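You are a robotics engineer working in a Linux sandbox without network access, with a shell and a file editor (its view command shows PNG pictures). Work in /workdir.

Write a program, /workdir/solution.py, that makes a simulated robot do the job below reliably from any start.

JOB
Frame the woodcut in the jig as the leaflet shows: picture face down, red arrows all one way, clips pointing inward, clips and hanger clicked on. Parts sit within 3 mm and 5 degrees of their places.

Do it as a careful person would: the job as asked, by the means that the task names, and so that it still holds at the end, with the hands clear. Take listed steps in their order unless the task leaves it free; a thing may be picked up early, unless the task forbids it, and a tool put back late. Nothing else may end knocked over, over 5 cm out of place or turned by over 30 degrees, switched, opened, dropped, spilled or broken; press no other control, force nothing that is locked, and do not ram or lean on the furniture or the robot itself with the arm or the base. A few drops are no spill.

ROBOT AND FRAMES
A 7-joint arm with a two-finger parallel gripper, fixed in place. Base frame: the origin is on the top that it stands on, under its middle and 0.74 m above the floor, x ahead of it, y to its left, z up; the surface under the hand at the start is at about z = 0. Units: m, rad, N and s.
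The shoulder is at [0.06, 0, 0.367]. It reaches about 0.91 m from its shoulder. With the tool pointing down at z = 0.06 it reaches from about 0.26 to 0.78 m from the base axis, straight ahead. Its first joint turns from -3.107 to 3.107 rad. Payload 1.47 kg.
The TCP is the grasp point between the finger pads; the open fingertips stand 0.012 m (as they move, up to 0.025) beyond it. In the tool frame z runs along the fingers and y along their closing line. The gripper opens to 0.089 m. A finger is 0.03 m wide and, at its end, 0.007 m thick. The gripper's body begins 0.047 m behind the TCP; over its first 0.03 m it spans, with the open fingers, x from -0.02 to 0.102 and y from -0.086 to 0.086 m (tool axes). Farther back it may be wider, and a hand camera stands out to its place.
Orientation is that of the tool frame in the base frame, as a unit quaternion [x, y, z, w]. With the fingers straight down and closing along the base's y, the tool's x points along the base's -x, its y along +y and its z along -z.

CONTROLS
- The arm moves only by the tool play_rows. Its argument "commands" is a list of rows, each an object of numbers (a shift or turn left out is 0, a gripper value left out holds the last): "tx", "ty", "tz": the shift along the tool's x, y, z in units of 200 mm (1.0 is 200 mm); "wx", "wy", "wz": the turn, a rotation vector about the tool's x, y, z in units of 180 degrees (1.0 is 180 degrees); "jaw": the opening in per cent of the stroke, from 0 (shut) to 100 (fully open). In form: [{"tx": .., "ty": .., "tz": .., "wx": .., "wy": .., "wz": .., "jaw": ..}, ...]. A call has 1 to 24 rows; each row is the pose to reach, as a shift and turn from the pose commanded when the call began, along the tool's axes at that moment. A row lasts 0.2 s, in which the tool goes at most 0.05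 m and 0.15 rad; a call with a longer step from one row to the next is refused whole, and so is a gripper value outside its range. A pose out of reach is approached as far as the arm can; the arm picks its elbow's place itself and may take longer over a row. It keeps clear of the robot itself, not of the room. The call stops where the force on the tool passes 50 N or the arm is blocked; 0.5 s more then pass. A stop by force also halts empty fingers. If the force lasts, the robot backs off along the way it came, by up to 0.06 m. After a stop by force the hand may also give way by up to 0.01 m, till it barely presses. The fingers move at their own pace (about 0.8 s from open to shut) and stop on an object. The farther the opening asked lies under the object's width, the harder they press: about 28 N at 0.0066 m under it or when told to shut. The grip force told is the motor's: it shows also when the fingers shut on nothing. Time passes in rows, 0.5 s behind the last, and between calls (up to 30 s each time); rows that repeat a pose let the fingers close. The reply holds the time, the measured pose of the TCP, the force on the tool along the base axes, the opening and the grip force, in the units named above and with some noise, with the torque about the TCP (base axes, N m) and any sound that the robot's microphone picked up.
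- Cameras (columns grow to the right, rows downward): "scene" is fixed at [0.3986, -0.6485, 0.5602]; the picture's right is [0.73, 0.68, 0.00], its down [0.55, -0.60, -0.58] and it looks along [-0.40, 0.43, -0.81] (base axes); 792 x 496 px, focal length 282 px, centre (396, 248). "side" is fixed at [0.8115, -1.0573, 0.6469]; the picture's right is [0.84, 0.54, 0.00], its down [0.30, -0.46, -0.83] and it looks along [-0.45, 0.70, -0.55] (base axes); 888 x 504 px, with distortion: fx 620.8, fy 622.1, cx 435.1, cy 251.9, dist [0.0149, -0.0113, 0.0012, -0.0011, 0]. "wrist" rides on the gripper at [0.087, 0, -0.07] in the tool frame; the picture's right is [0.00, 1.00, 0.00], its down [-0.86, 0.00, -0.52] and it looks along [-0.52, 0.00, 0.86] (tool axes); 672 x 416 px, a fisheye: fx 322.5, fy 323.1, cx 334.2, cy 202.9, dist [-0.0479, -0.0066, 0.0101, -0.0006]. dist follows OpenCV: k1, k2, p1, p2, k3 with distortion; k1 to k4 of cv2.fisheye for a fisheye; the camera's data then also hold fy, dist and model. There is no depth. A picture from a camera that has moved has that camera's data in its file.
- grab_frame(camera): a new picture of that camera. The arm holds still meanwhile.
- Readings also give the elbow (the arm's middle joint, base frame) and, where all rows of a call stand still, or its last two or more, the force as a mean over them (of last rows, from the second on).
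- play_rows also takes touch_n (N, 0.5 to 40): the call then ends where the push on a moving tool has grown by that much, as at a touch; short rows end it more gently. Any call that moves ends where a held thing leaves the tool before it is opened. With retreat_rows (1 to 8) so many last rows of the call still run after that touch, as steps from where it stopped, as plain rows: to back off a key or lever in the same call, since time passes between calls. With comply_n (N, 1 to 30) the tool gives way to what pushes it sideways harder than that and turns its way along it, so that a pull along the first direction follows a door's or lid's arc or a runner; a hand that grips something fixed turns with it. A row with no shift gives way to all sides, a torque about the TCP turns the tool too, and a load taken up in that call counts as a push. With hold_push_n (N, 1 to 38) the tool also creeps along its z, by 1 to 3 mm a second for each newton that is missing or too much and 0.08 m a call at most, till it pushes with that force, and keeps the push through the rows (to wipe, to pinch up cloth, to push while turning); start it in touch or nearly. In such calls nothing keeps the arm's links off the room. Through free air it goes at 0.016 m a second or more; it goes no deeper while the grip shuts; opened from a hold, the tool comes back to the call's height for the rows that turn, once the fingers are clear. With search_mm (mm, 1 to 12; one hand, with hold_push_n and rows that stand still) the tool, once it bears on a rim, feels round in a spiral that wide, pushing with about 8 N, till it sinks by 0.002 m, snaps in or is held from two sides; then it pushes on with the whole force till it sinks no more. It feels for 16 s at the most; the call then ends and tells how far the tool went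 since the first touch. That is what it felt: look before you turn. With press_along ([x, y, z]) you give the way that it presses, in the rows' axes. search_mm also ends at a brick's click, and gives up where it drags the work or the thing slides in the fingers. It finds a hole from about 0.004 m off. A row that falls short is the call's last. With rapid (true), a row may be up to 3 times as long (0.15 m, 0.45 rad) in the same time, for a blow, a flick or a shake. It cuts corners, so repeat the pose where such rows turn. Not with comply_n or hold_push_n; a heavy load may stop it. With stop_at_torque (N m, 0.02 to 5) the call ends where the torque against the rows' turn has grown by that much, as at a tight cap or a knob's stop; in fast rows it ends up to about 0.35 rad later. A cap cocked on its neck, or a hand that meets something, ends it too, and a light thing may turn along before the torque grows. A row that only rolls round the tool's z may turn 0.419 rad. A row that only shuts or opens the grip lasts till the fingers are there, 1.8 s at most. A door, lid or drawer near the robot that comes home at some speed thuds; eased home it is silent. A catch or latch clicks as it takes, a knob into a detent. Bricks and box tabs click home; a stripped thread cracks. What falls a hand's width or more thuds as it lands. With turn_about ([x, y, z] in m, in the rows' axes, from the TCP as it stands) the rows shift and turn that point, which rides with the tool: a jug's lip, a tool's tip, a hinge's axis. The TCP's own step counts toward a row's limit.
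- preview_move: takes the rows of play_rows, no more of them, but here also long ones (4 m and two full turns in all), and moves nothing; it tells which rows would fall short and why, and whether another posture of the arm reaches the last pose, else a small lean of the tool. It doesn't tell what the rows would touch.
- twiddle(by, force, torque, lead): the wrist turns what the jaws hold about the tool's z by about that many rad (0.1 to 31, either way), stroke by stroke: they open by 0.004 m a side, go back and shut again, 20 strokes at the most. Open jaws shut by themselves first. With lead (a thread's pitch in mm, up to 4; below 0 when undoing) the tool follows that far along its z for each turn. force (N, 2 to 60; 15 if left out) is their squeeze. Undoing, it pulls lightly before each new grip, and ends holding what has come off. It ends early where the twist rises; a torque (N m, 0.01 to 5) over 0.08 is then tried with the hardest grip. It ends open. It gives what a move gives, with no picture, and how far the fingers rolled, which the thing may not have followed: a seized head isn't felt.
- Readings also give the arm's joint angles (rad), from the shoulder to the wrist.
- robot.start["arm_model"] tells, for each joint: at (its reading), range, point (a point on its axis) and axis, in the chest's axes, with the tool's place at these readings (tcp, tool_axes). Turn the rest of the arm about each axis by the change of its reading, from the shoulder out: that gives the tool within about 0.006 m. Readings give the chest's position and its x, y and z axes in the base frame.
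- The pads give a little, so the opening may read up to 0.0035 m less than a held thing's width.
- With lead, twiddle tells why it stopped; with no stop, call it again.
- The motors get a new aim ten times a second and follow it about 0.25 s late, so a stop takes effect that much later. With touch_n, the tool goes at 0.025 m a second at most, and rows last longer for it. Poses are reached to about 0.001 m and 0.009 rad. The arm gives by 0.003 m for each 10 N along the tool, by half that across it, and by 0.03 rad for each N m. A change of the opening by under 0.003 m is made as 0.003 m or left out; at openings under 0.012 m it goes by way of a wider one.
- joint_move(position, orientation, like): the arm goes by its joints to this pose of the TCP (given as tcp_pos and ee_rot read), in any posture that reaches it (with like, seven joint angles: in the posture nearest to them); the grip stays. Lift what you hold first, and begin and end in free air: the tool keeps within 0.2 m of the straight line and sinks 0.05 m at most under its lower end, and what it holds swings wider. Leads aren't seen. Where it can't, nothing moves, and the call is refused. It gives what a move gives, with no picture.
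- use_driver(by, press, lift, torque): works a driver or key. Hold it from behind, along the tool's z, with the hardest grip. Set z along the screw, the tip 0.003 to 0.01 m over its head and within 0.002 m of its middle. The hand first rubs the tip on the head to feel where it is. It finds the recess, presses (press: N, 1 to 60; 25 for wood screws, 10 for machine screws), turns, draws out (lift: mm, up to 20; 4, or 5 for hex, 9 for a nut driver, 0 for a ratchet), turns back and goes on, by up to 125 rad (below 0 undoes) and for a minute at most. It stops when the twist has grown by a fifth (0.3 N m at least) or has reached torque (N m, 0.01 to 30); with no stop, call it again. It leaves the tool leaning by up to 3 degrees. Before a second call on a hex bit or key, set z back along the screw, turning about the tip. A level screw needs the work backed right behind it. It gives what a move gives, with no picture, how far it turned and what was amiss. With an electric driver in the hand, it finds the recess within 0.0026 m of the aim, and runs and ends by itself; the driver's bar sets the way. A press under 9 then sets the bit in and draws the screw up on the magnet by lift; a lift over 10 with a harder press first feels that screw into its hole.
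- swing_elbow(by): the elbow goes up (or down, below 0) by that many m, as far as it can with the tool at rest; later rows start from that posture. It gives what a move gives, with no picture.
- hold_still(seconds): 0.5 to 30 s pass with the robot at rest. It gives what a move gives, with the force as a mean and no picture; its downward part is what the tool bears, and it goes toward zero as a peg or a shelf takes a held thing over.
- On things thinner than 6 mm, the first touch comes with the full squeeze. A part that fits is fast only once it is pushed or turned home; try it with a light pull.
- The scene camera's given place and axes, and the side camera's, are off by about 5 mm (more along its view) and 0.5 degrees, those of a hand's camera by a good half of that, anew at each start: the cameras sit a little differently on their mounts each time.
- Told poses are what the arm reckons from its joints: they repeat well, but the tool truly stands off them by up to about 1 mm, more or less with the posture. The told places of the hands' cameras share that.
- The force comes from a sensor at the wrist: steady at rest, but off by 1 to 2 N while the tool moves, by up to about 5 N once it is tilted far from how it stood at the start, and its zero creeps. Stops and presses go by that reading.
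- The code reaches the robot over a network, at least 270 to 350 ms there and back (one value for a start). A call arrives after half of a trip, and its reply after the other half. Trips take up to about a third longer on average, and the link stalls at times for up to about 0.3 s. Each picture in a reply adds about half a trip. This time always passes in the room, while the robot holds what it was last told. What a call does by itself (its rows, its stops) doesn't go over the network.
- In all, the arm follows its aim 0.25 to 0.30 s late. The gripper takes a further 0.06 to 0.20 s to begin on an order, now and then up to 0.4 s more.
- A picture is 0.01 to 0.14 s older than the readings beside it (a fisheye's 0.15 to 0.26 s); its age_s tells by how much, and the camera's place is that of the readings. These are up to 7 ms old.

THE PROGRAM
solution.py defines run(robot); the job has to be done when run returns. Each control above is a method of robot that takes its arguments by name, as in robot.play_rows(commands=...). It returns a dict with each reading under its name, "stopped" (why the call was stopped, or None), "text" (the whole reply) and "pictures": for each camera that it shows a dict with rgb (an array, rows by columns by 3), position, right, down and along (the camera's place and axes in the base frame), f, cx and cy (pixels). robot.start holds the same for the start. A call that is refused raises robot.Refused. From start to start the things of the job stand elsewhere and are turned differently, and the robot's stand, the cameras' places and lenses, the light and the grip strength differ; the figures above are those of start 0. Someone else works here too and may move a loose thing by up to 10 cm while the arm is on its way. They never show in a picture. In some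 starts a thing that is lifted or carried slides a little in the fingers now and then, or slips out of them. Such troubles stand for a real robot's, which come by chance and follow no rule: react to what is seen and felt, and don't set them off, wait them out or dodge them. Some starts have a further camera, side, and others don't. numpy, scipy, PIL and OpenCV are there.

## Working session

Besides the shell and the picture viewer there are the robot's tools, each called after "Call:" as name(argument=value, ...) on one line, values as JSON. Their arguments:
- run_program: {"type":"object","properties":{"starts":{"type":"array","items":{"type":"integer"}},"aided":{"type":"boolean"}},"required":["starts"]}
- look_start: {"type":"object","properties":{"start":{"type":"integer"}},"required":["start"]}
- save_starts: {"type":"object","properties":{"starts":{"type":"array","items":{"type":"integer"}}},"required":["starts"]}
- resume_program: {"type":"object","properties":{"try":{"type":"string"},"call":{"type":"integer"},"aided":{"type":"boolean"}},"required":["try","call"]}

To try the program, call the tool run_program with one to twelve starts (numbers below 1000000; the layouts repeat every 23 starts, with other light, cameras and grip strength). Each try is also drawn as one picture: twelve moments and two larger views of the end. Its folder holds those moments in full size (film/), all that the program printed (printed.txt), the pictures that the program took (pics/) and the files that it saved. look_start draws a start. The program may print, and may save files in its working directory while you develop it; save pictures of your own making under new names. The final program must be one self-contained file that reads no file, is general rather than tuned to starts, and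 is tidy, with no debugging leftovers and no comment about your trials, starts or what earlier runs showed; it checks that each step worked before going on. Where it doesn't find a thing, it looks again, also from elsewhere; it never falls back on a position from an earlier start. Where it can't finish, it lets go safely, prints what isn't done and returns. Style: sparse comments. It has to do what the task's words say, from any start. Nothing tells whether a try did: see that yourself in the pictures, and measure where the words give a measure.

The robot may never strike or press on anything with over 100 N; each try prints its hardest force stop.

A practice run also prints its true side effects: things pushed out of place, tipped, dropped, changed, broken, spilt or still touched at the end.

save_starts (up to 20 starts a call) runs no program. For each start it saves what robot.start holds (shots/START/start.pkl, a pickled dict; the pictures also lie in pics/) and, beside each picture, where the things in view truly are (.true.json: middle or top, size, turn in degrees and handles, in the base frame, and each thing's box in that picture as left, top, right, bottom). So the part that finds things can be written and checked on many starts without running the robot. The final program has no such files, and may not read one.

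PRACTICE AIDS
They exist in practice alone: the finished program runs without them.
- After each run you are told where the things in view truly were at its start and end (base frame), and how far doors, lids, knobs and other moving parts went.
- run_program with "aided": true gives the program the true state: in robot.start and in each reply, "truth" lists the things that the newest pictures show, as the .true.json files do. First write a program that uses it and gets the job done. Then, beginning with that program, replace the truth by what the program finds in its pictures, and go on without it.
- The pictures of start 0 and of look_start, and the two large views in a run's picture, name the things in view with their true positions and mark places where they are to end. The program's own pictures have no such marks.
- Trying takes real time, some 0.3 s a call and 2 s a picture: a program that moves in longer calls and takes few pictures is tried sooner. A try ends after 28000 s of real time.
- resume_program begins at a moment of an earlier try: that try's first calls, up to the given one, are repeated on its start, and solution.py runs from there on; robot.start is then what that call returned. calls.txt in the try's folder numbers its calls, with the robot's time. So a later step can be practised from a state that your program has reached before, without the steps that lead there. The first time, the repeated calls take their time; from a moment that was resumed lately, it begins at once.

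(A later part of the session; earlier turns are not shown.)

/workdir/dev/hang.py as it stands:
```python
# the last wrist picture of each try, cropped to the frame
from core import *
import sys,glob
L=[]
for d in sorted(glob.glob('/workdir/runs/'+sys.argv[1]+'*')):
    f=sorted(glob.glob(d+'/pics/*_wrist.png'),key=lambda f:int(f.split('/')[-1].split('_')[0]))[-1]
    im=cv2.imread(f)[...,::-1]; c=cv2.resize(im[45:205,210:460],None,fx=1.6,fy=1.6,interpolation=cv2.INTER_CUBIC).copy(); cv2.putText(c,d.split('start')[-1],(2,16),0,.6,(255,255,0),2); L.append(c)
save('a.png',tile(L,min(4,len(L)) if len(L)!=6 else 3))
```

Call:
run_program(starts=[224,225,226,227,228])

```text
start 224: the program ran to its end; ended at 1185 s after 622 calls; force stops 0; side effects: none; picture: runs/049_start224/film.png
truly, at the start (base frame, m): long frame rail middle [0.533, 0.456, 0.015], turned 8.0 degrees; long frame rail middle [0.621, 0.367, 0.015], turned 1.0 degrees; short frame rail middle [0.386, 0.401, 0.015], turned -86.0 degrees; short frame rail middle [0.27, 0.321, 0.015], turned 132.0 degrees; dovetail key middle [0.102, 0.334, 0.009], turned -162.0 degrees; dovetail key middle [0.23, 0.441, 0.009], turned -163.0 degrees; dovetail key middle [0.083, 0.268, 0.009], turned -53.0 degrees; dovetail key middle [0.338, 0.235, 0.009], turned -4.0 degrees; acrylic pane middle [0.725, 0.295, 0.014], turned -180.0 degrees; window mount middle [0.725, 0.205, 0.013], turned -180.0 degrees; woodcut card middle [0.725, 0.115, 0.013], turned -180.0 degrees; backing board middle [0.218, 0.18, 0.017], turned 152.0 degrees; frame clip middle [0.354, 0.522, 0.006], turned 46.0 degrees; frame clip middle [0.139, 0.453, 0.006], turned -41.0 degrees; frame clip middle [0.161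, 0.363, 0.006], turned 53.0 degrees; frame clip middle [0.283, 0.505, 0.006], turned 171.0 degrees
truly, at the end (base frame, m): long frame rail middle [0.481, 0.288, 0.024], turned 180.0 degrees; long frame rail middle [0.48, 0.212, 0.024], turned 0.0 degrees; short frame rail middle [0.397, 0.25, 0.024], turned -90.0 degrees; short frame rail middle [0.563, 0.251, 0.024], turned 90.0 degrees; dovetail key middle [0.397, 0.211, 0.028], turned -44.0 degrees; dovetail key middle [0.563, 0.212, 0.028], turned -135.0 degrees; dovetail key middle [0.564, 0.289, 0.028], turned -44.0 degrees; dovetail key middle [0.397, 0.289, 0.028], turned 45.0 degrees; acrylic pane middle [0.48, 0.251, 0.02], turned 0.0 degrees; window mount middle [0.479, 0.25, 0.023], turned 1.0 degrees; woodcut card middle [0.479, 0.249, 0.025], turned 0.0 degrees; backing board middle [0.479, 0.249, 0.031], turned -180.0 degrees; frame clip middle [0.48, 0.216, 0.037], turned 0.0 degrees; frame clip middle [0.401, 0.25, 0.037], turned -91.0 degrees; frame clip middle [0.481, 0.284, 0.037], turned -180.0 degrees; frame clip middle [0.559, 0.251, 0.037], turned 90.0 degrees
The woodcut is framed.

start 225: the program ran to its end; ended at 1110 s after 615 calls; force stops 0; side effects: none; picture: runs/049_start225/film.png
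truly, at the start (base frame, m): long frame rail middle [0.37, -0.467, 0.015], turned -122.0 degrees; long frame rail middle [0.379, -0.684, 0.015], turned 76.0 degrees; short frame rail middle [0.285, -0.18, 0.015], turned 78.0 degrees; short frame rail middle [0.431, -0.091, 0.015], turned 12.0 degrees; dovetail key middle [0.456, -0.286, 0.009], turned -15.0 degrees; dovetail key middle [0.124, -0.295, 0.009], turned -91.0 degrees; dovetail key middle [0.361, -0.246, 0.009], turned -127.0 degrees; dovetail key middle [0.524, -0.155, 0.009], turned -8.0 degrees; acrylic pane middle [0.245, -0.675, 0.014], turned 90.0 degrees; window mount middle [0.155, -0.675, 0.013], turned 90.0 degrees; woodcut card middle [0.065, -0.675, 0.013], turned 90.0 degrees; backing board middle [0.103, -0.192, 0.017], turned 65.0 degrees; frame clip middle [0.096, -0.546, 0.006], turned -103.0 degrees; frame clip middle [0.412, -0.274, 0.006], turned 82.0 degrees; frame clip middle [0.187, -0.221, 0.006], turned 178.0 degrees; frame clip middle [0.395, -0.32, 0.006], turned -144.0 degrees
truly, at the end (base frame, m): long frame rail middle [0.238, -0.43, 0.024], turned 90.0 degrees; long frame rail middle [0.162, -0.43, 0.024], turned -90.0 degrees; short frame rail middle [0.2, -0.513, 0.024], turned 0.0 degrees; short frame rail middle [0.2, -0.347, 0.024], turned -180.0 degrees; dovetail key middle [0.161, -0.347, 0.028], turned 45.0 degrees; dovetail key middle [0.239, -0.346, 0.028], turned 133.0 degrees; dovetail key middle [0.239, -0.514, 0.028], turned 44.0 degrees; dovetail key middle [0.162, -0.514, 0.028], turned -45.0 degrees; acrylic pane middle [0.2, -0.431, 0.02], turned 90.0 degrees; window mount middle [0.2, -0.431, 0.023], turned 91.0 degrees; woodcut card middle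 [0.2, -0.431, 0.025], turned -90.0 degrees; backing board middle [0.2, -0.431, 0.031], turned 90.0 degrees; frame clip middle [0.234, -0.43, 0.037], turned 90.0 degrees; frame clip middle [0.2, -0.351, 0.037], turned 179.0 degrees; frame clip middle [0.166, -0.43, 0.037], turned -90.0 degrees; frame clip middle [0.2, -0.509, 0.037], turned 0.0 degrees
The woodcut is framed.

start 226: the program ran to its end; ended at 1464 s after 730 calls; force stops 0; side effects: none; picture: runs/049_start226/film.png
truly, at the start (base frame, m): long frame rail middle [0.682, 0.054, 0.015], turned 39.0 degrees; long frame rail middle [0.883, -0.105, 0.015], turned 65.0 degrees; short frame rail middle [0.566, 0.08, 0.015], turned 105.0 degrees; short frame rail middle [0.34, 0.21, 0.015], turned -111.0 degrees; dovetail key middle [0.24, 0.093, 0.009], turned 94.0 degrees; dovetail key middle [0.465, 0.125, 0.009], turned -95.0 degrees; dovetail key middle [0.182, 0.193, 0.009], turned -21.0 degrees; dovetail key middle [0.412, -0.001, 0.009], turned -100.0 degrees; acrylic pane middle [0.727, -0.206, 0.014], turned 136.0 degrees; window mount middle [0.664, -0.271, 0.013], turned 136.0 degrees; woodcut card middle [0.601, -0.335, 0.013], turned 136.0 degrees; backing board middle [0.288, -0.023, 0.017], turned 119.0 degrees; frame clip middle [0.497, -0.248, 0.006], turned 33.0 degrees; frame clip middle [0.52, 0.179, 0.006], turned -141.0 degrees; frame clip middle [0.419, 0.187, 0.006], turned 146.0 degrees; frame clip middle [0.406, -0.202, 0.006], turned 70.0 degrees
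truly, at the end (base frame, m): long frame rail middle [0.544, -0.065, 0.024], turned 135.0 degrees; long frame rail middle [0.49, -0.119, 0.024], turned -45.0 degrees; short frame rail middle [0.458, -0.033, 0.024], turned -135.0 degrees; short frame rail middle [0.576, -0.151, 0.024], turned 45.0 degrees; dovetail key middle [0.603, -0.124, 0.028], turned -91.0 degrees; dovetail key middle [0.43, -0.06, 0.028], turned 89.0 degrees; dovetail key middle [0.548, -0.179, 0.028], turned -179.0 degrees; dovetail key middle [0.485, -0.005, 0.028], turned -180.0 degrees; acrylic pane middle [0.517, -0.091, 0.02], turned -45.0 degrees; window mount middle [0.516, -0.092, 0.023], turned -45.0 degrees; woodcut card middle [0.516, -0.093, 0.025], turned -45.0 degrees; backing board middle [0.517, -0.093, 0.031], turned 135.0 degrees; frame clip middle [0.573, -0.148, 0.037], turned 45.0 degrees; frame clip middle [0.541, -0.068, 0.037], turned 135.0 degrees; frame clip middle [0.493, -0.116, 0.037], turned -46.0 degrees; frame clip middle [0.461, -0.036, 0.037], turned -135.0 degrees
the short rail is not seen as it was; trying again
the part has slipped out; trying again
the part has slipped out; trying again
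the part has slipped out; trying again
the part has slipped out; trying again
The woodcut is framed.

start 227: the program ran to its end; ended at 1323 s after 701 calls; force stops 0; side effects: none; picture: runs/049_start227/film.png
truly, at the start (base frame, m): long frame rail middle [0.719, -0.016, 0.015], turned -31.0 degrees; long frame rail middle [0.89, -0.12, 0.015], turned -102.0 degrees; short frame rail middle [0.548, 0.157, 0.015], turned -139.0 degrees; short frame rail middle [0.421, 0.206, 0.015], turned -119.0 degrees; dovetail key middle [0.38, -0.088, 0.009], turned 98.0 degrees; dovetail key middle [0.327, 0.12, 0.009], turned -160.0 degrees; dovetail key middle [0.602, -0.031, 0.009], turned 5.0 degrees; dovetail key middle [0.53, 0.217, 0.009], turned -92.0 degrees; acrylic pane middle [0.703, -0.222, 0.014], turned 136.0 degrees; window mount middle [0.641, -0.287, 0.013], turned 136.0 degrees; woodcut card middle [0.578, -0.351, 0.013], turned 136.0 degrees; backing board middle [0.269, 0.061, 0.017], turned 157.0 degrees; frame clip middle [0.372, 0.092, 0.006], turned 135.0 degrees; frame clip middle [0.294, -0.08, 0.006], turned -142.0 degrees; frame clip middle [0.648, 0.085, 0.006], turned 147.0 degrees; frame clip middle [0.362, 0.265, 0.006], turned 79.0 degrees
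truly, at the end (base frame, m): long frame rail middle [0.543, -0.065, 0.024], turned 135.0 degrees; long frame rail middle [0.489, -0.119, 0.024], turned -45.0 degrees; short frame rail middle [0.457, -0.033, 0.024], turned -135.0 degrees; short frame rail middle [0.575, -0.151, 0.024], turned 45.0 degrees; dovetail key middle [0.602, -0.124, 0.028], turned -90.0 degrees; dovetail key middle [0.484, -0.005, 0.028], turned 0.0 degrees; dovetail key middle [0.429, -0.06, 0.028], turned -89.0 degrees; dovetail key middle [0.547, -0.179, 0.028], turned 180.0 degrees; acrylic pane middle [0.517, -0.092, 0.02], turned 135.0 degrees; window mount middle [0.514, -0.092, 0.023], turned 135.0 degrees; woodcut card middle [0.514, -0.092, 0.025], turned -45.0 degrees; backing board middle [0.514, -0.092, 0.031], turned 135.0 degrees; frame clip middle [0.46, -0.036, 0.037], turned -136.0 degrees; frame clip middle [0.572, -0.148, 0.037], turned 44.0 degrees; frame clip middle [0.492, -0.116, 0.037], turned -45.0 degrees; frame clip middle [0.54, -0.068, 0.037], turned 135.0 degrees
the backing does not sit right; trying again
The woodcut is framed.

start 228: the program ran to its end; ended at 1291 s after 695 calls; force stops 0; side effects: none; picture: runs/049_start228/film.png
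truly, at the start (base frame, m): long frame rail middle [0.497, -0.563, 0.015], turned 138.0 degrees; long frame rail middle [0.483, -0.71, 0.015], turned 174.0 degrees; short frame rail middle [0.397, -0.26, 0.015], turned 127.0 degrees; short frame rail middle [0.368, -0.057, 0.015], turned 53.0 degrees; dovetail key middle [0.29, -0.167, 0.009], turned 16.0 degrees; dovetail key middle [0.567, -0.281, 0.009], turned -63.0 degrees; dovetail key middle [0.36, -0.371, 0.009], turned 139.0 degrees; dovetail key middle [0.401, -0.412, 0.009], turned 142.0 degrees; acrylic pane middle [0.301, -0.709, 0.014], turned 91.0 degrees; window mount middle [0.211, -0.711, 0.013], turned 91.0 degrees; woodcut card middle [0.121, -0.712, 0.013], turned 91.0 degrees; backing board middle [0.146, -0.197, 0.017], turned 66.0 degrees; frame clip middle [0.165, -0.324, 0.006], turned -102.0 degrees; frame clip middle [0.588, -0.237, 0.006], turned -163.0 degrees; frame clip middle [0.259, -0.259, 0.006], turned -117.0 degrees; frame clip middle [0.143, -0.377, 0.006], turned -134.0 degrees
truly, at the end (base frame, m): long frame rail middle [0.288, -0.48, 0.024], turned 90.0 degrees; long frame rail middle [0.212, -0.48, 0.024], turned -90.0 degrees; short frame rail middle [0.25, -0.563, 0.024], turned 0.0 degrees; short frame rail middle [0.25, -0.397, 0.024], turned -180.0 degrees; dovetail key middle [0.289, -0.397, 0.028], turned 135.0 degrees; dovetail key middle [0.289, -0.564, 0.028], turned 44.0 degrees; dovetail key middle [0.211, -0.397, 0.028], turned -135.0 degrees; dovetail key middle [0.211, -0.564, 0.028], turned 135.0 degrees; acrylic pane middle [0.25, -0.48, 0.02], turned -90.0 degrees; window mount middle [0.249, -0.48, 0.023], turned -90.0 degrees; woodcut card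 middle [0.249, -0.48, 0.025], turned -90.0 degrees; backing board middle [0.25, -0.48, 0.031], turned 90.0 degrees; frame clip middle [0.25, -0.559, 0.037], turned 0.0 degrees; frame clip middle [0.251, -0.401, 0.037], turned -179.0 degrees; frame clip middle [0.284, -0.48, 0.037], turned 90.0 degrees; frame clip middle [0.216, -0.481, 0.037], turned -90.0 degrees
the part has slipped out; trying again
the hanger is not seen as it was; trying again
The woodcut is framed.
```

```bash
cd /workdir/dev; python hang.py 049
```

```text
(no output)
```

View /workdir/v/a.png

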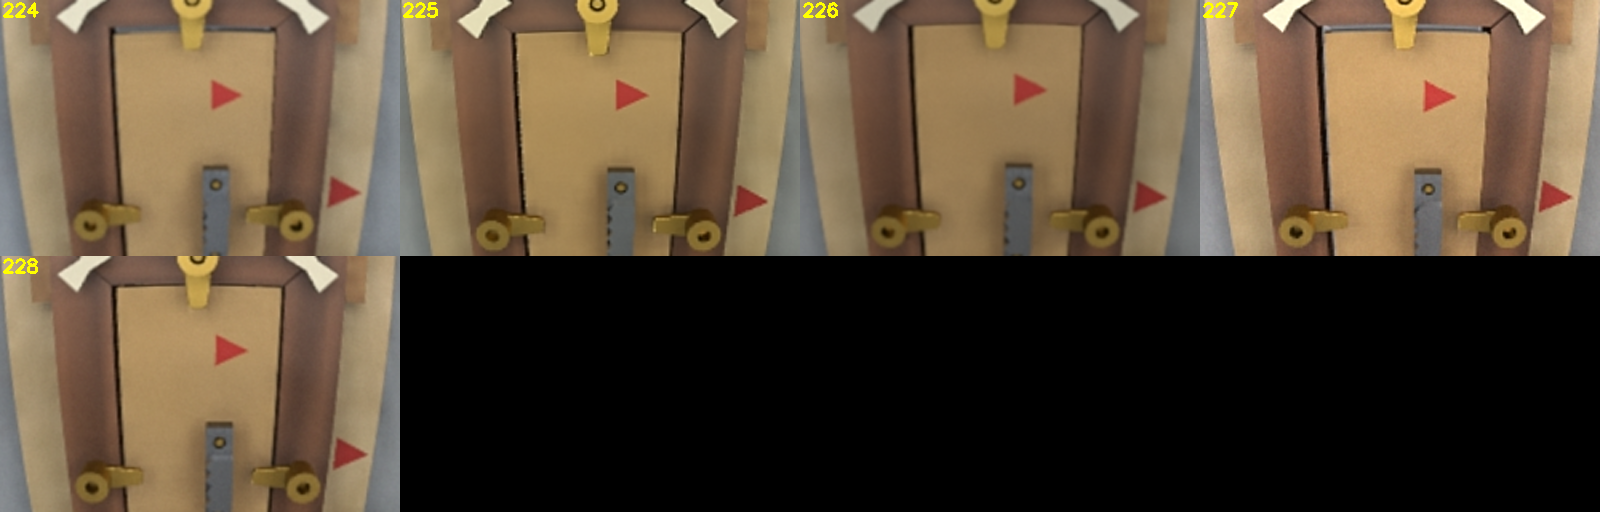

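Call:
run_program(starts=[229,230,231,232,233])

```text
start 229: the program ran to its end; ended at 1161 s after 617 calls; force stops 0; side effects: none; picture: runs/050_start229/film.png
truly, at the start (base frame, m): long frame rail middle [0.384, -0.429, 0.015], turned 104.0 degrees; long frame rail middle [0.528, -0.658, 0.015], turned 36.0 degrees; short frame rail middle [0.356, -0.21, 0.015], turned 59.0 degrees; short frame rail middle [0.55, -0.105, 0.015], turned -68.0 degrees; dovetail key middle [0.312, -0.083, 0.009], turned -114.0 degrees; dovetail key middle [0.37, -0.11, 0.009], turned 174.0 degrees; dovetail key middle [0.281, -0.193, 0.009], turned -88.0 degrees; dovetail key middle [0.366, -0.289, 0.009], turned -101.0 degrees; acrylic pane middle [0.307, -0.683, 0.014], turned 113.0 degrees; window mount middle [0.224, -0.718, 0.013], turned 113.0 degrees; woodcut card middle [0.141, -0.753, 0.013], turned 113.0 degrees; backing board middle [0.173, -0.137, 0.017], turned 114.0 degrees; frame clip middle [0.458, -0.556, 0.006], turned 159.0 degrees; frame clip middle [0.504, -0.229, 0.006], turned -56.0 degrees; frame clip middle [0.5, -0.329, 0.006], turned 162.0 degrees; frame clip middle [0.153, -0.283, 0.006], turned 15.0 degrees
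truly, at the end (base frame, m): long frame rail middle [0.288, -0.43, 0.024], turned 90.0 degrees; long frame rail middle [0.212, -0.43, 0.024], turned -90.0 degrees; short frame rail middle [0.25, -0.513, 0.024], turned 0.0 degrees; short frame rail middle [0.25, -0.347, 0.024], turned -180.0 degrees; dovetail key middle [0.211, -0.347, 0.028], turned 45.0 degrees; dovetail key middle [0.289, -0.514, 0.028], turned -136.0 degrees; dovetail key middle [0.289, -0.347, 0.028], turned -45.0 degrees; dovetail key middle [0.211, -0.514, 0.028], turned -47.0 degrees; acrylic pane middle [0.249, -0.43, 0.02], turned -90.0 degrees; window mount middle [0.25, -0.431, 0.023], turned -90.0 degrees; woodcut card middle [0.249, -0.431, 0.025], turned -90.0 degrees; backing board middle [0.25, -0.431, 0.031], turned 90.0 degrees; frame clip middle [0.25, -0.509, 0.037], turned 0.0 degrees; frame clip middle [0.284, -0.43, 0.037], turned 89.0 degrees; frame clip middle [0.25, -0.351, 0.037], turned 180.0 degrees; frame clip middle [0.216, -0.43, 0.037], turned -90.0 degrees
The woodcut is framed.

start 230: the program ran to its end; ended at 1155 s after 625 calls; force stops 0; side effects: none; picture: runs/050_start230/film.png
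truly, at the start (base frame, m): long frame rail middle [0.459, -0.29, 0.015], turned 107.0 degrees; long frame rail middle [0.468, -0.629, 0.015], turned -115.0 degrees; short frame rail middle [0.561, -0.071, 0.015], turned -64.0 degrees; short frame rail middle [0.395, 0.033, 0.015], turned 93.0 degrees; dovetail key middle [0.297, -0.044, 0.009], turned -119.0 degrees; dovetail key middle [0.179, -0.282, 0.009], turned 110.0 degrees; dovetail key middle [0.61, -0.269, 0.009], turned 162.0 degrees; dovetail key middle [0.369, -0.121, 0.009], turned 93.0 degrees; acrylic pane middle [0.345, -0.649, 0.014], turned 87.0 degrees; window mount middle [0.255, -0.645, 0.013], turned 87.0 degrees; woodcut card middle [0.165, -0.641, 0.013], turned 87.0 degrees; backing board middle [0.231, -0.147, 0.017], turned 98.0 degrees; frame clip middle [0.392, -0.057, 0.006], turned -169.0 degrees; frame clip middle [0.565, -0.196, 0.006], turned -88.0 degrees; frame clip middle [0.201, -0.456, 0.006], turned -141.0 degrees; frame clip middle [0.367, -0.202, 0.006], turned 107.0 degrees
truly, at the end (base frame, m): long frame rail middle [0.338, -0.381, 0.024], turned 90.0 degrees; long frame rail middle [0.262, -0.381, 0.024], turned -90.0 degrees; short frame rail middle [0.3, -0.297, 0.024], turned -180.0 degrees; short frame rail middle [0.301, -0.463, 0.024], turned 0.0 degrees; dovetail key middle [0.262, -0.464, 0.028], turned -45.0 degrees; dovetail key middle [0.339, -0.464, 0.028], turned 45.0 degrees; dovetail key middle [0.338, -0.297, 0.028], turned -44.0 degrees; dovetail key middle [0.261, -0.297, 0.028], turned -135.0 degrees; acrylic pane middle [0.3, -0.381, 0.02], turned 90.0 degrees; window mount middle [0.299, -0.38, 0.023], turned 90.0 degrees; woodcut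 card middle [0.3, -0.38, 0.025], turned -90.0 degrees; backing board middle [0.301, -0.38, 0.031], turned 90.0 degrees; frame clip middle [0.301, -0.459, 0.037], turned 0.0 degrees; frame clip middle [0.334, -0.381, 0.037], turned 90.0 degrees; frame clip middle [0.266, -0.38, 0.037], turned -89.0 degrees; frame clip middle [0.3, -0.302, 0.037], turned -180.0 degrees
the grip on the long rail failed; trying again
The woodcut is framed.

start 231: the program ran to its end; ended at 1493 s after 778 calls; force stops 0; side effects: none; picture: runs/050_start231/film.png
truly, at the start (base frame, m): long frame rail middle [0.691, 0.074, 0.015], turned 161.0 degrees; long frame rail middle [0.829, -0.018, 0.015], turned 66.0 degrees; short frame rail middle [0.34, 0.266, 0.015], turned -91.0 degrees; short frame rail middle [0.435, 0.337, 0.015], turned 134.0 degrees; dovetail key middle [0.61, 0.019, 0.009], turned 150.0 degrees; dovetail key middle [0.352, -0.123, 0.009], turned -105.0 degrees; dovetail key middle [0.428, 0.158, 0.009], turned 61.0 degrees; dovetail key middle [0.473, 0.065, 0.009], turned -139.0 degrees; acrylic pane middle [0.72, -0.24, 0.014], turned 134.0 degrees; window mount middle [0.656, -0.303, 0.013], turned 134.0 degrees; woodcut card middle [0.591, -0.366, 0.013], turned 134.0 degrees; backing board middle [0.338, 0.089, 0.017], turned 147.0 degrees; frame clip middle [0.524, 0.043, 0.006], turned 68.0 degrees; frame clip middle [0.496, 0.218, 0.006], turned -176.0 degrees; frame clip middle [0.368, -0.161, 0.006], turned -128.0 degrees; frame clip middle [0.585, 0.167, 0.006], turned 124.0 degrees
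truly, at the end (base frame, m): long frame rail middle [0.543, -0.065, 0.024], turned 135.0 degrees; long frame rail middle [0.489, -0.119, 0.024], turned -45.0 degrees; short frame rail middle [0.576, -0.151, 0.024], turned 45.0 degrees; short frame rail middle [0.458, -0.033, 0.024], turned -135.0 degrees; dovetail key middle [0.603, -0.123, 0.028], turned 91.0 degrees; dovetail key middle [0.43, -0.06, 0.028], turned 87.0 degrees; dovetail key middle [0.485, -0.005, 0.028], turned 180.0 degrees; dovetail key middle [0.548, -0.178, 0.028], turned 0.0 degrees; acrylic pane middle [0.516, -0.091, 0.02], turned -45.0 degrees; window mount middle [0.518, -0.092, 0.023], turned -45.0 degrees; woodcut card middle [0.517, -0.092, 0.025], turned -45.0 degrees; backing board middle [0.518, -0.092, 0.031], turned 135.0 degrees; frame clip middle [0.461, -0.036, 0.037], turned -135.0 degrees; frame clip middle [0.573, -0.148, 0.037], turned 44.0 degrees; frame clip middle [0.492, -0.116, 0.037], turned -45.0 degrees; frame clip middle [0.54, -0.068, 0.037], turned 135.0 degrees
the part has slipped out; trying again
the hanger could not be gripped where it lay; trying again
the hanger could not be gripped where it lay; trying again
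The woodcut is framed.

start 232: the program ran to its end; ended at 1170 s after 641 calls; force stops 0; side effects: none; picture: runs/050_start232/film.png
truly, at the start (base frame, m): long frame rail middle [0.504, -0.394, 0.015], turned 153.0 degrees; long frame rail middle [0.497, -0.599, 0.015], turned -96.0 degrees; short frame rail middle [0.344, -0.042, 0.015], turned -37.0 degrees; short frame rail middle [0.321, -0.157, 0.015], turned 46.0 degrees; dovetail key middle [0.298, -0.339, 0.009], turned -75.0 degrees; dovetail key middle [0.455, -0.096, 0.009], turned 105.0 degrees; dovetail key middle [0.413, -0.179, 0.009], turned -156.0 degrees; dovetail key middle [0.424, -0.221, 0.009], turned 120.0 degrees; acrylic pane middle [0.319, -0.732, 0.014], turned 93.0 degrees; window mount middle [0.229, -0.736, 0.013], turned 93.0 degrees; woodcut card middle [0.139, -0.741, 0.013], turned 93.0 degrees; backing board middle [0.134, -0.219, 0.017], turned 106.0 degrees; frame clip middle [0.345, -0.595, 0.006], turned 26.0 degrees; frame clip middle [0.359, -0.449, 0.006], turned -80.0 degrees; frame clip middle [0.158, -0.521, 0.006], turned 3.0 degrees; frame clip middle [0.228, -0.255, 0.006], turned 60.0 degrees
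truly, at the end (base frame, m): long frame rail middle [0.288, -0.48, 0.024], turned 90.0 degrees; long frame rail middle [0.212, -0.48, 0.024], turned -90.0 degrees; short frame rail middle [0.25, -0.563, 0.024], turned 0.0 degrees; short frame rail middle [0.25, -0.397, 0.024], turned 180.0 degrees; dovetail key middle [0.211, -0.396, 0.028], turned 46.0 degrees; dovetail key middle [0.289, -0.396, 0.028], turned -44.0 degrees; dovetail key middle [0.211, -0.563, 0.028], turned -45.0 degrees; dovetail key middle [0.288, -0.564, 0.028], turned 45.0 degrees; acrylic pane middle [0.25, -0.479, 0.02], turned -90.0 degrees; window mount middle [0.251, -0.479, 0.023], turned -90.0 degrees; woodcut card middle [0.251, -0.479, 0.025], turned -90.0 degrees; backing board middle [0.251, -0.479, 0.031], turned 90.0 degrees; frame clip middle [0.216, -0.48, 0.037], turned -90.0 degrees; frame clip middle [0.284, -0.48, 0.037], turned 91.0 degrees; frame clip middle [0.25, -0.401, 0.037], turned 180.0 degrees; frame clip middle [0.25, -0.559, 0.037], turned -2.0 degrees
the part has slipped out; trying again
The woodcut is framed.

start 233: the program ran to its end; ended at 1238 s after 667 calls; force stops 0; side effects: none; picture: runs/050_start233/film.png
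truly, at the start (base frame, m): long frame rail middle [0.516, -0.481, 0.015], turned 35.0 degrees; long frame rail middle [0.513, -0.643, 0.015], turned 16.0 degrees; short frame rail middle [0.388, -0.271, 0.015], turned 177.0 degrees; short frame rail middle [0.351, -0.122, 0.015], turned 126.0 degrees; dovetail key middle [0.229, -0.337, 0.009], turned 35.0 degrees; dovetail key middle [0.209, -0.562, 0.009], turned -50.0 degrees; dovetail key middle [0.491, -0.23, 0.009], turned 168.0 degrees; dovetail key middle [0.491, -0.27, 0.009], turned 65.0 degrees; acrylic pane middle [0.346, -0.74, 0.014], turned 105.0 degrees; window mount middle [0.259, -0.763, 0.013], turned 105.0 degrees; woodcut card middle [0.172, -0.786, 0.013], turned 105.0 degrees; backing board middle [0.196, -0.206, 0.017], turned 80.0 degrees; frame clip middle [0.527, -0.053, 0.006], turned 69.0 degrees; frame clip middle [0.593, -0.177, 0.006], turned 54.0 degrees; frame clip middle [0.442, -0.379, 0.006], turned -19.0 degrees; frame clip middle [0.321, -0.328, 0.006], turned -12.0 degrees
truly, at the end (base frame, m): long frame rail middle [0.338, -0.48, 0.024], turned 90.0 degrees; long frame rail middle [0.262, -0.48, 0.024], turned -90.0 degrees; short frame rail middle [0.3, -0.397, 0.024], turned -180.0 degrees; short frame rail middle [0.3, -0.563, 0.024], turned 0.0 degrees; dovetail key middle [0.261, -0.396, 0.028], turned -135.0 degrees; dovetail key middle [0.339, -0.563, 0.028], turned -134.0 degrees; dovetail key middle [0.261, -0.563, 0.028], turned 133.0 degrees; dovetail key middle [0.339, -0.396, 0.028], turned 135.0 degrees; acrylic pane middle [0.3, -0.48, 0.02], turned 90.0 degrees; window mount middle [0.3, -0.479, 0.023], turned 90.0 degrees; woodcut card middle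 [0.3, -0.479, 0.025], turned -90.0 degrees; backing board middle [0.301, -0.479, 0.031], turned 90.0 degrees; frame clip middle [0.3, -0.401, 0.037], turned 180.0 degrees; frame clip middle [0.3, -0.559, 0.037], turned -1.0 degrees; frame clip middle [0.334, -0.48, 0.037], turned 90.0 degrees; frame clip middle [0.266, -0.48, 0.037], turned -91.0 degrees
the part has slipped out; trying again
The woodcut is framed.
```

```bash
cd /workdir/dev; python hang.py 050; cmp ../solution.py solution_final3.py && echo same; cat ../runs/049_*/printed.txt ../runs/050_*/printed.txt | sort | uniq -c; grep -l slipped ../runs/049_*/printed.txt ../runs/050_*/printed.txt | wc -l
```

```text
same
     10 The woodcut is framed.
      1 the backing does not sit right; trying again
      1 the grip on the long rail failed; trying again
      2 the hanger could not be gripped where it lay; trying again
      1 the hanger is not seen as it was; trying again
      8 the part has slipped out; trying again
      1 the short rail is not seen as it was; trying again
5
```

View /workdir/v/a.png

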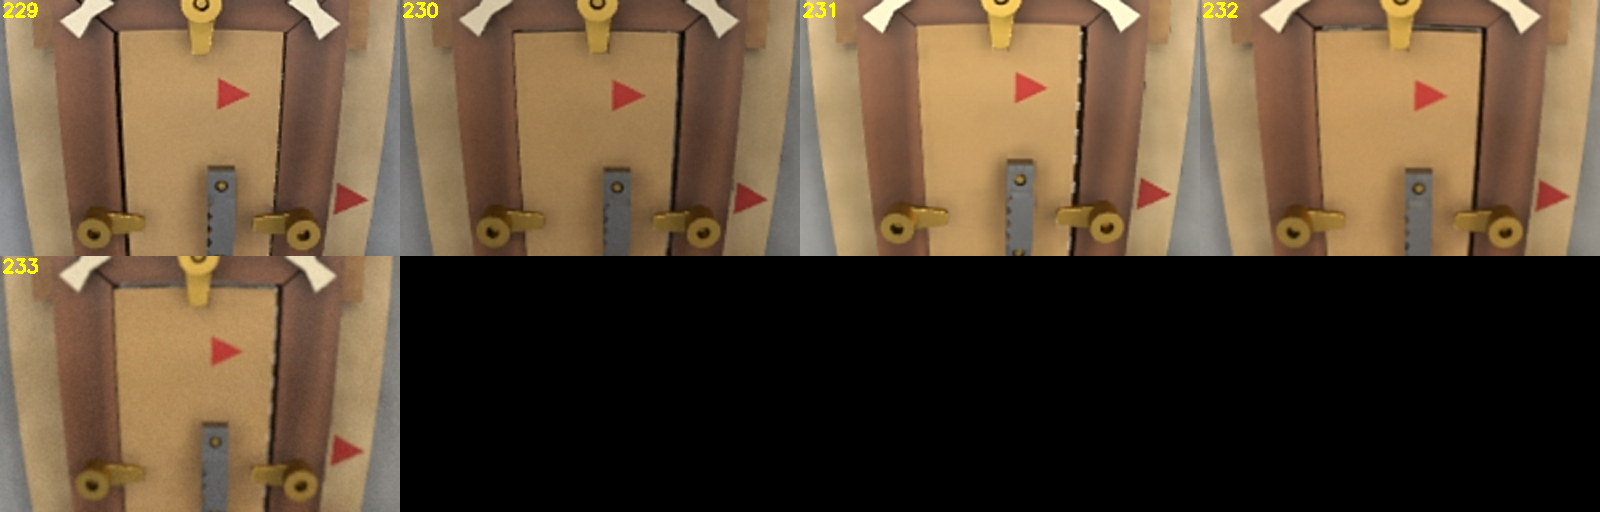

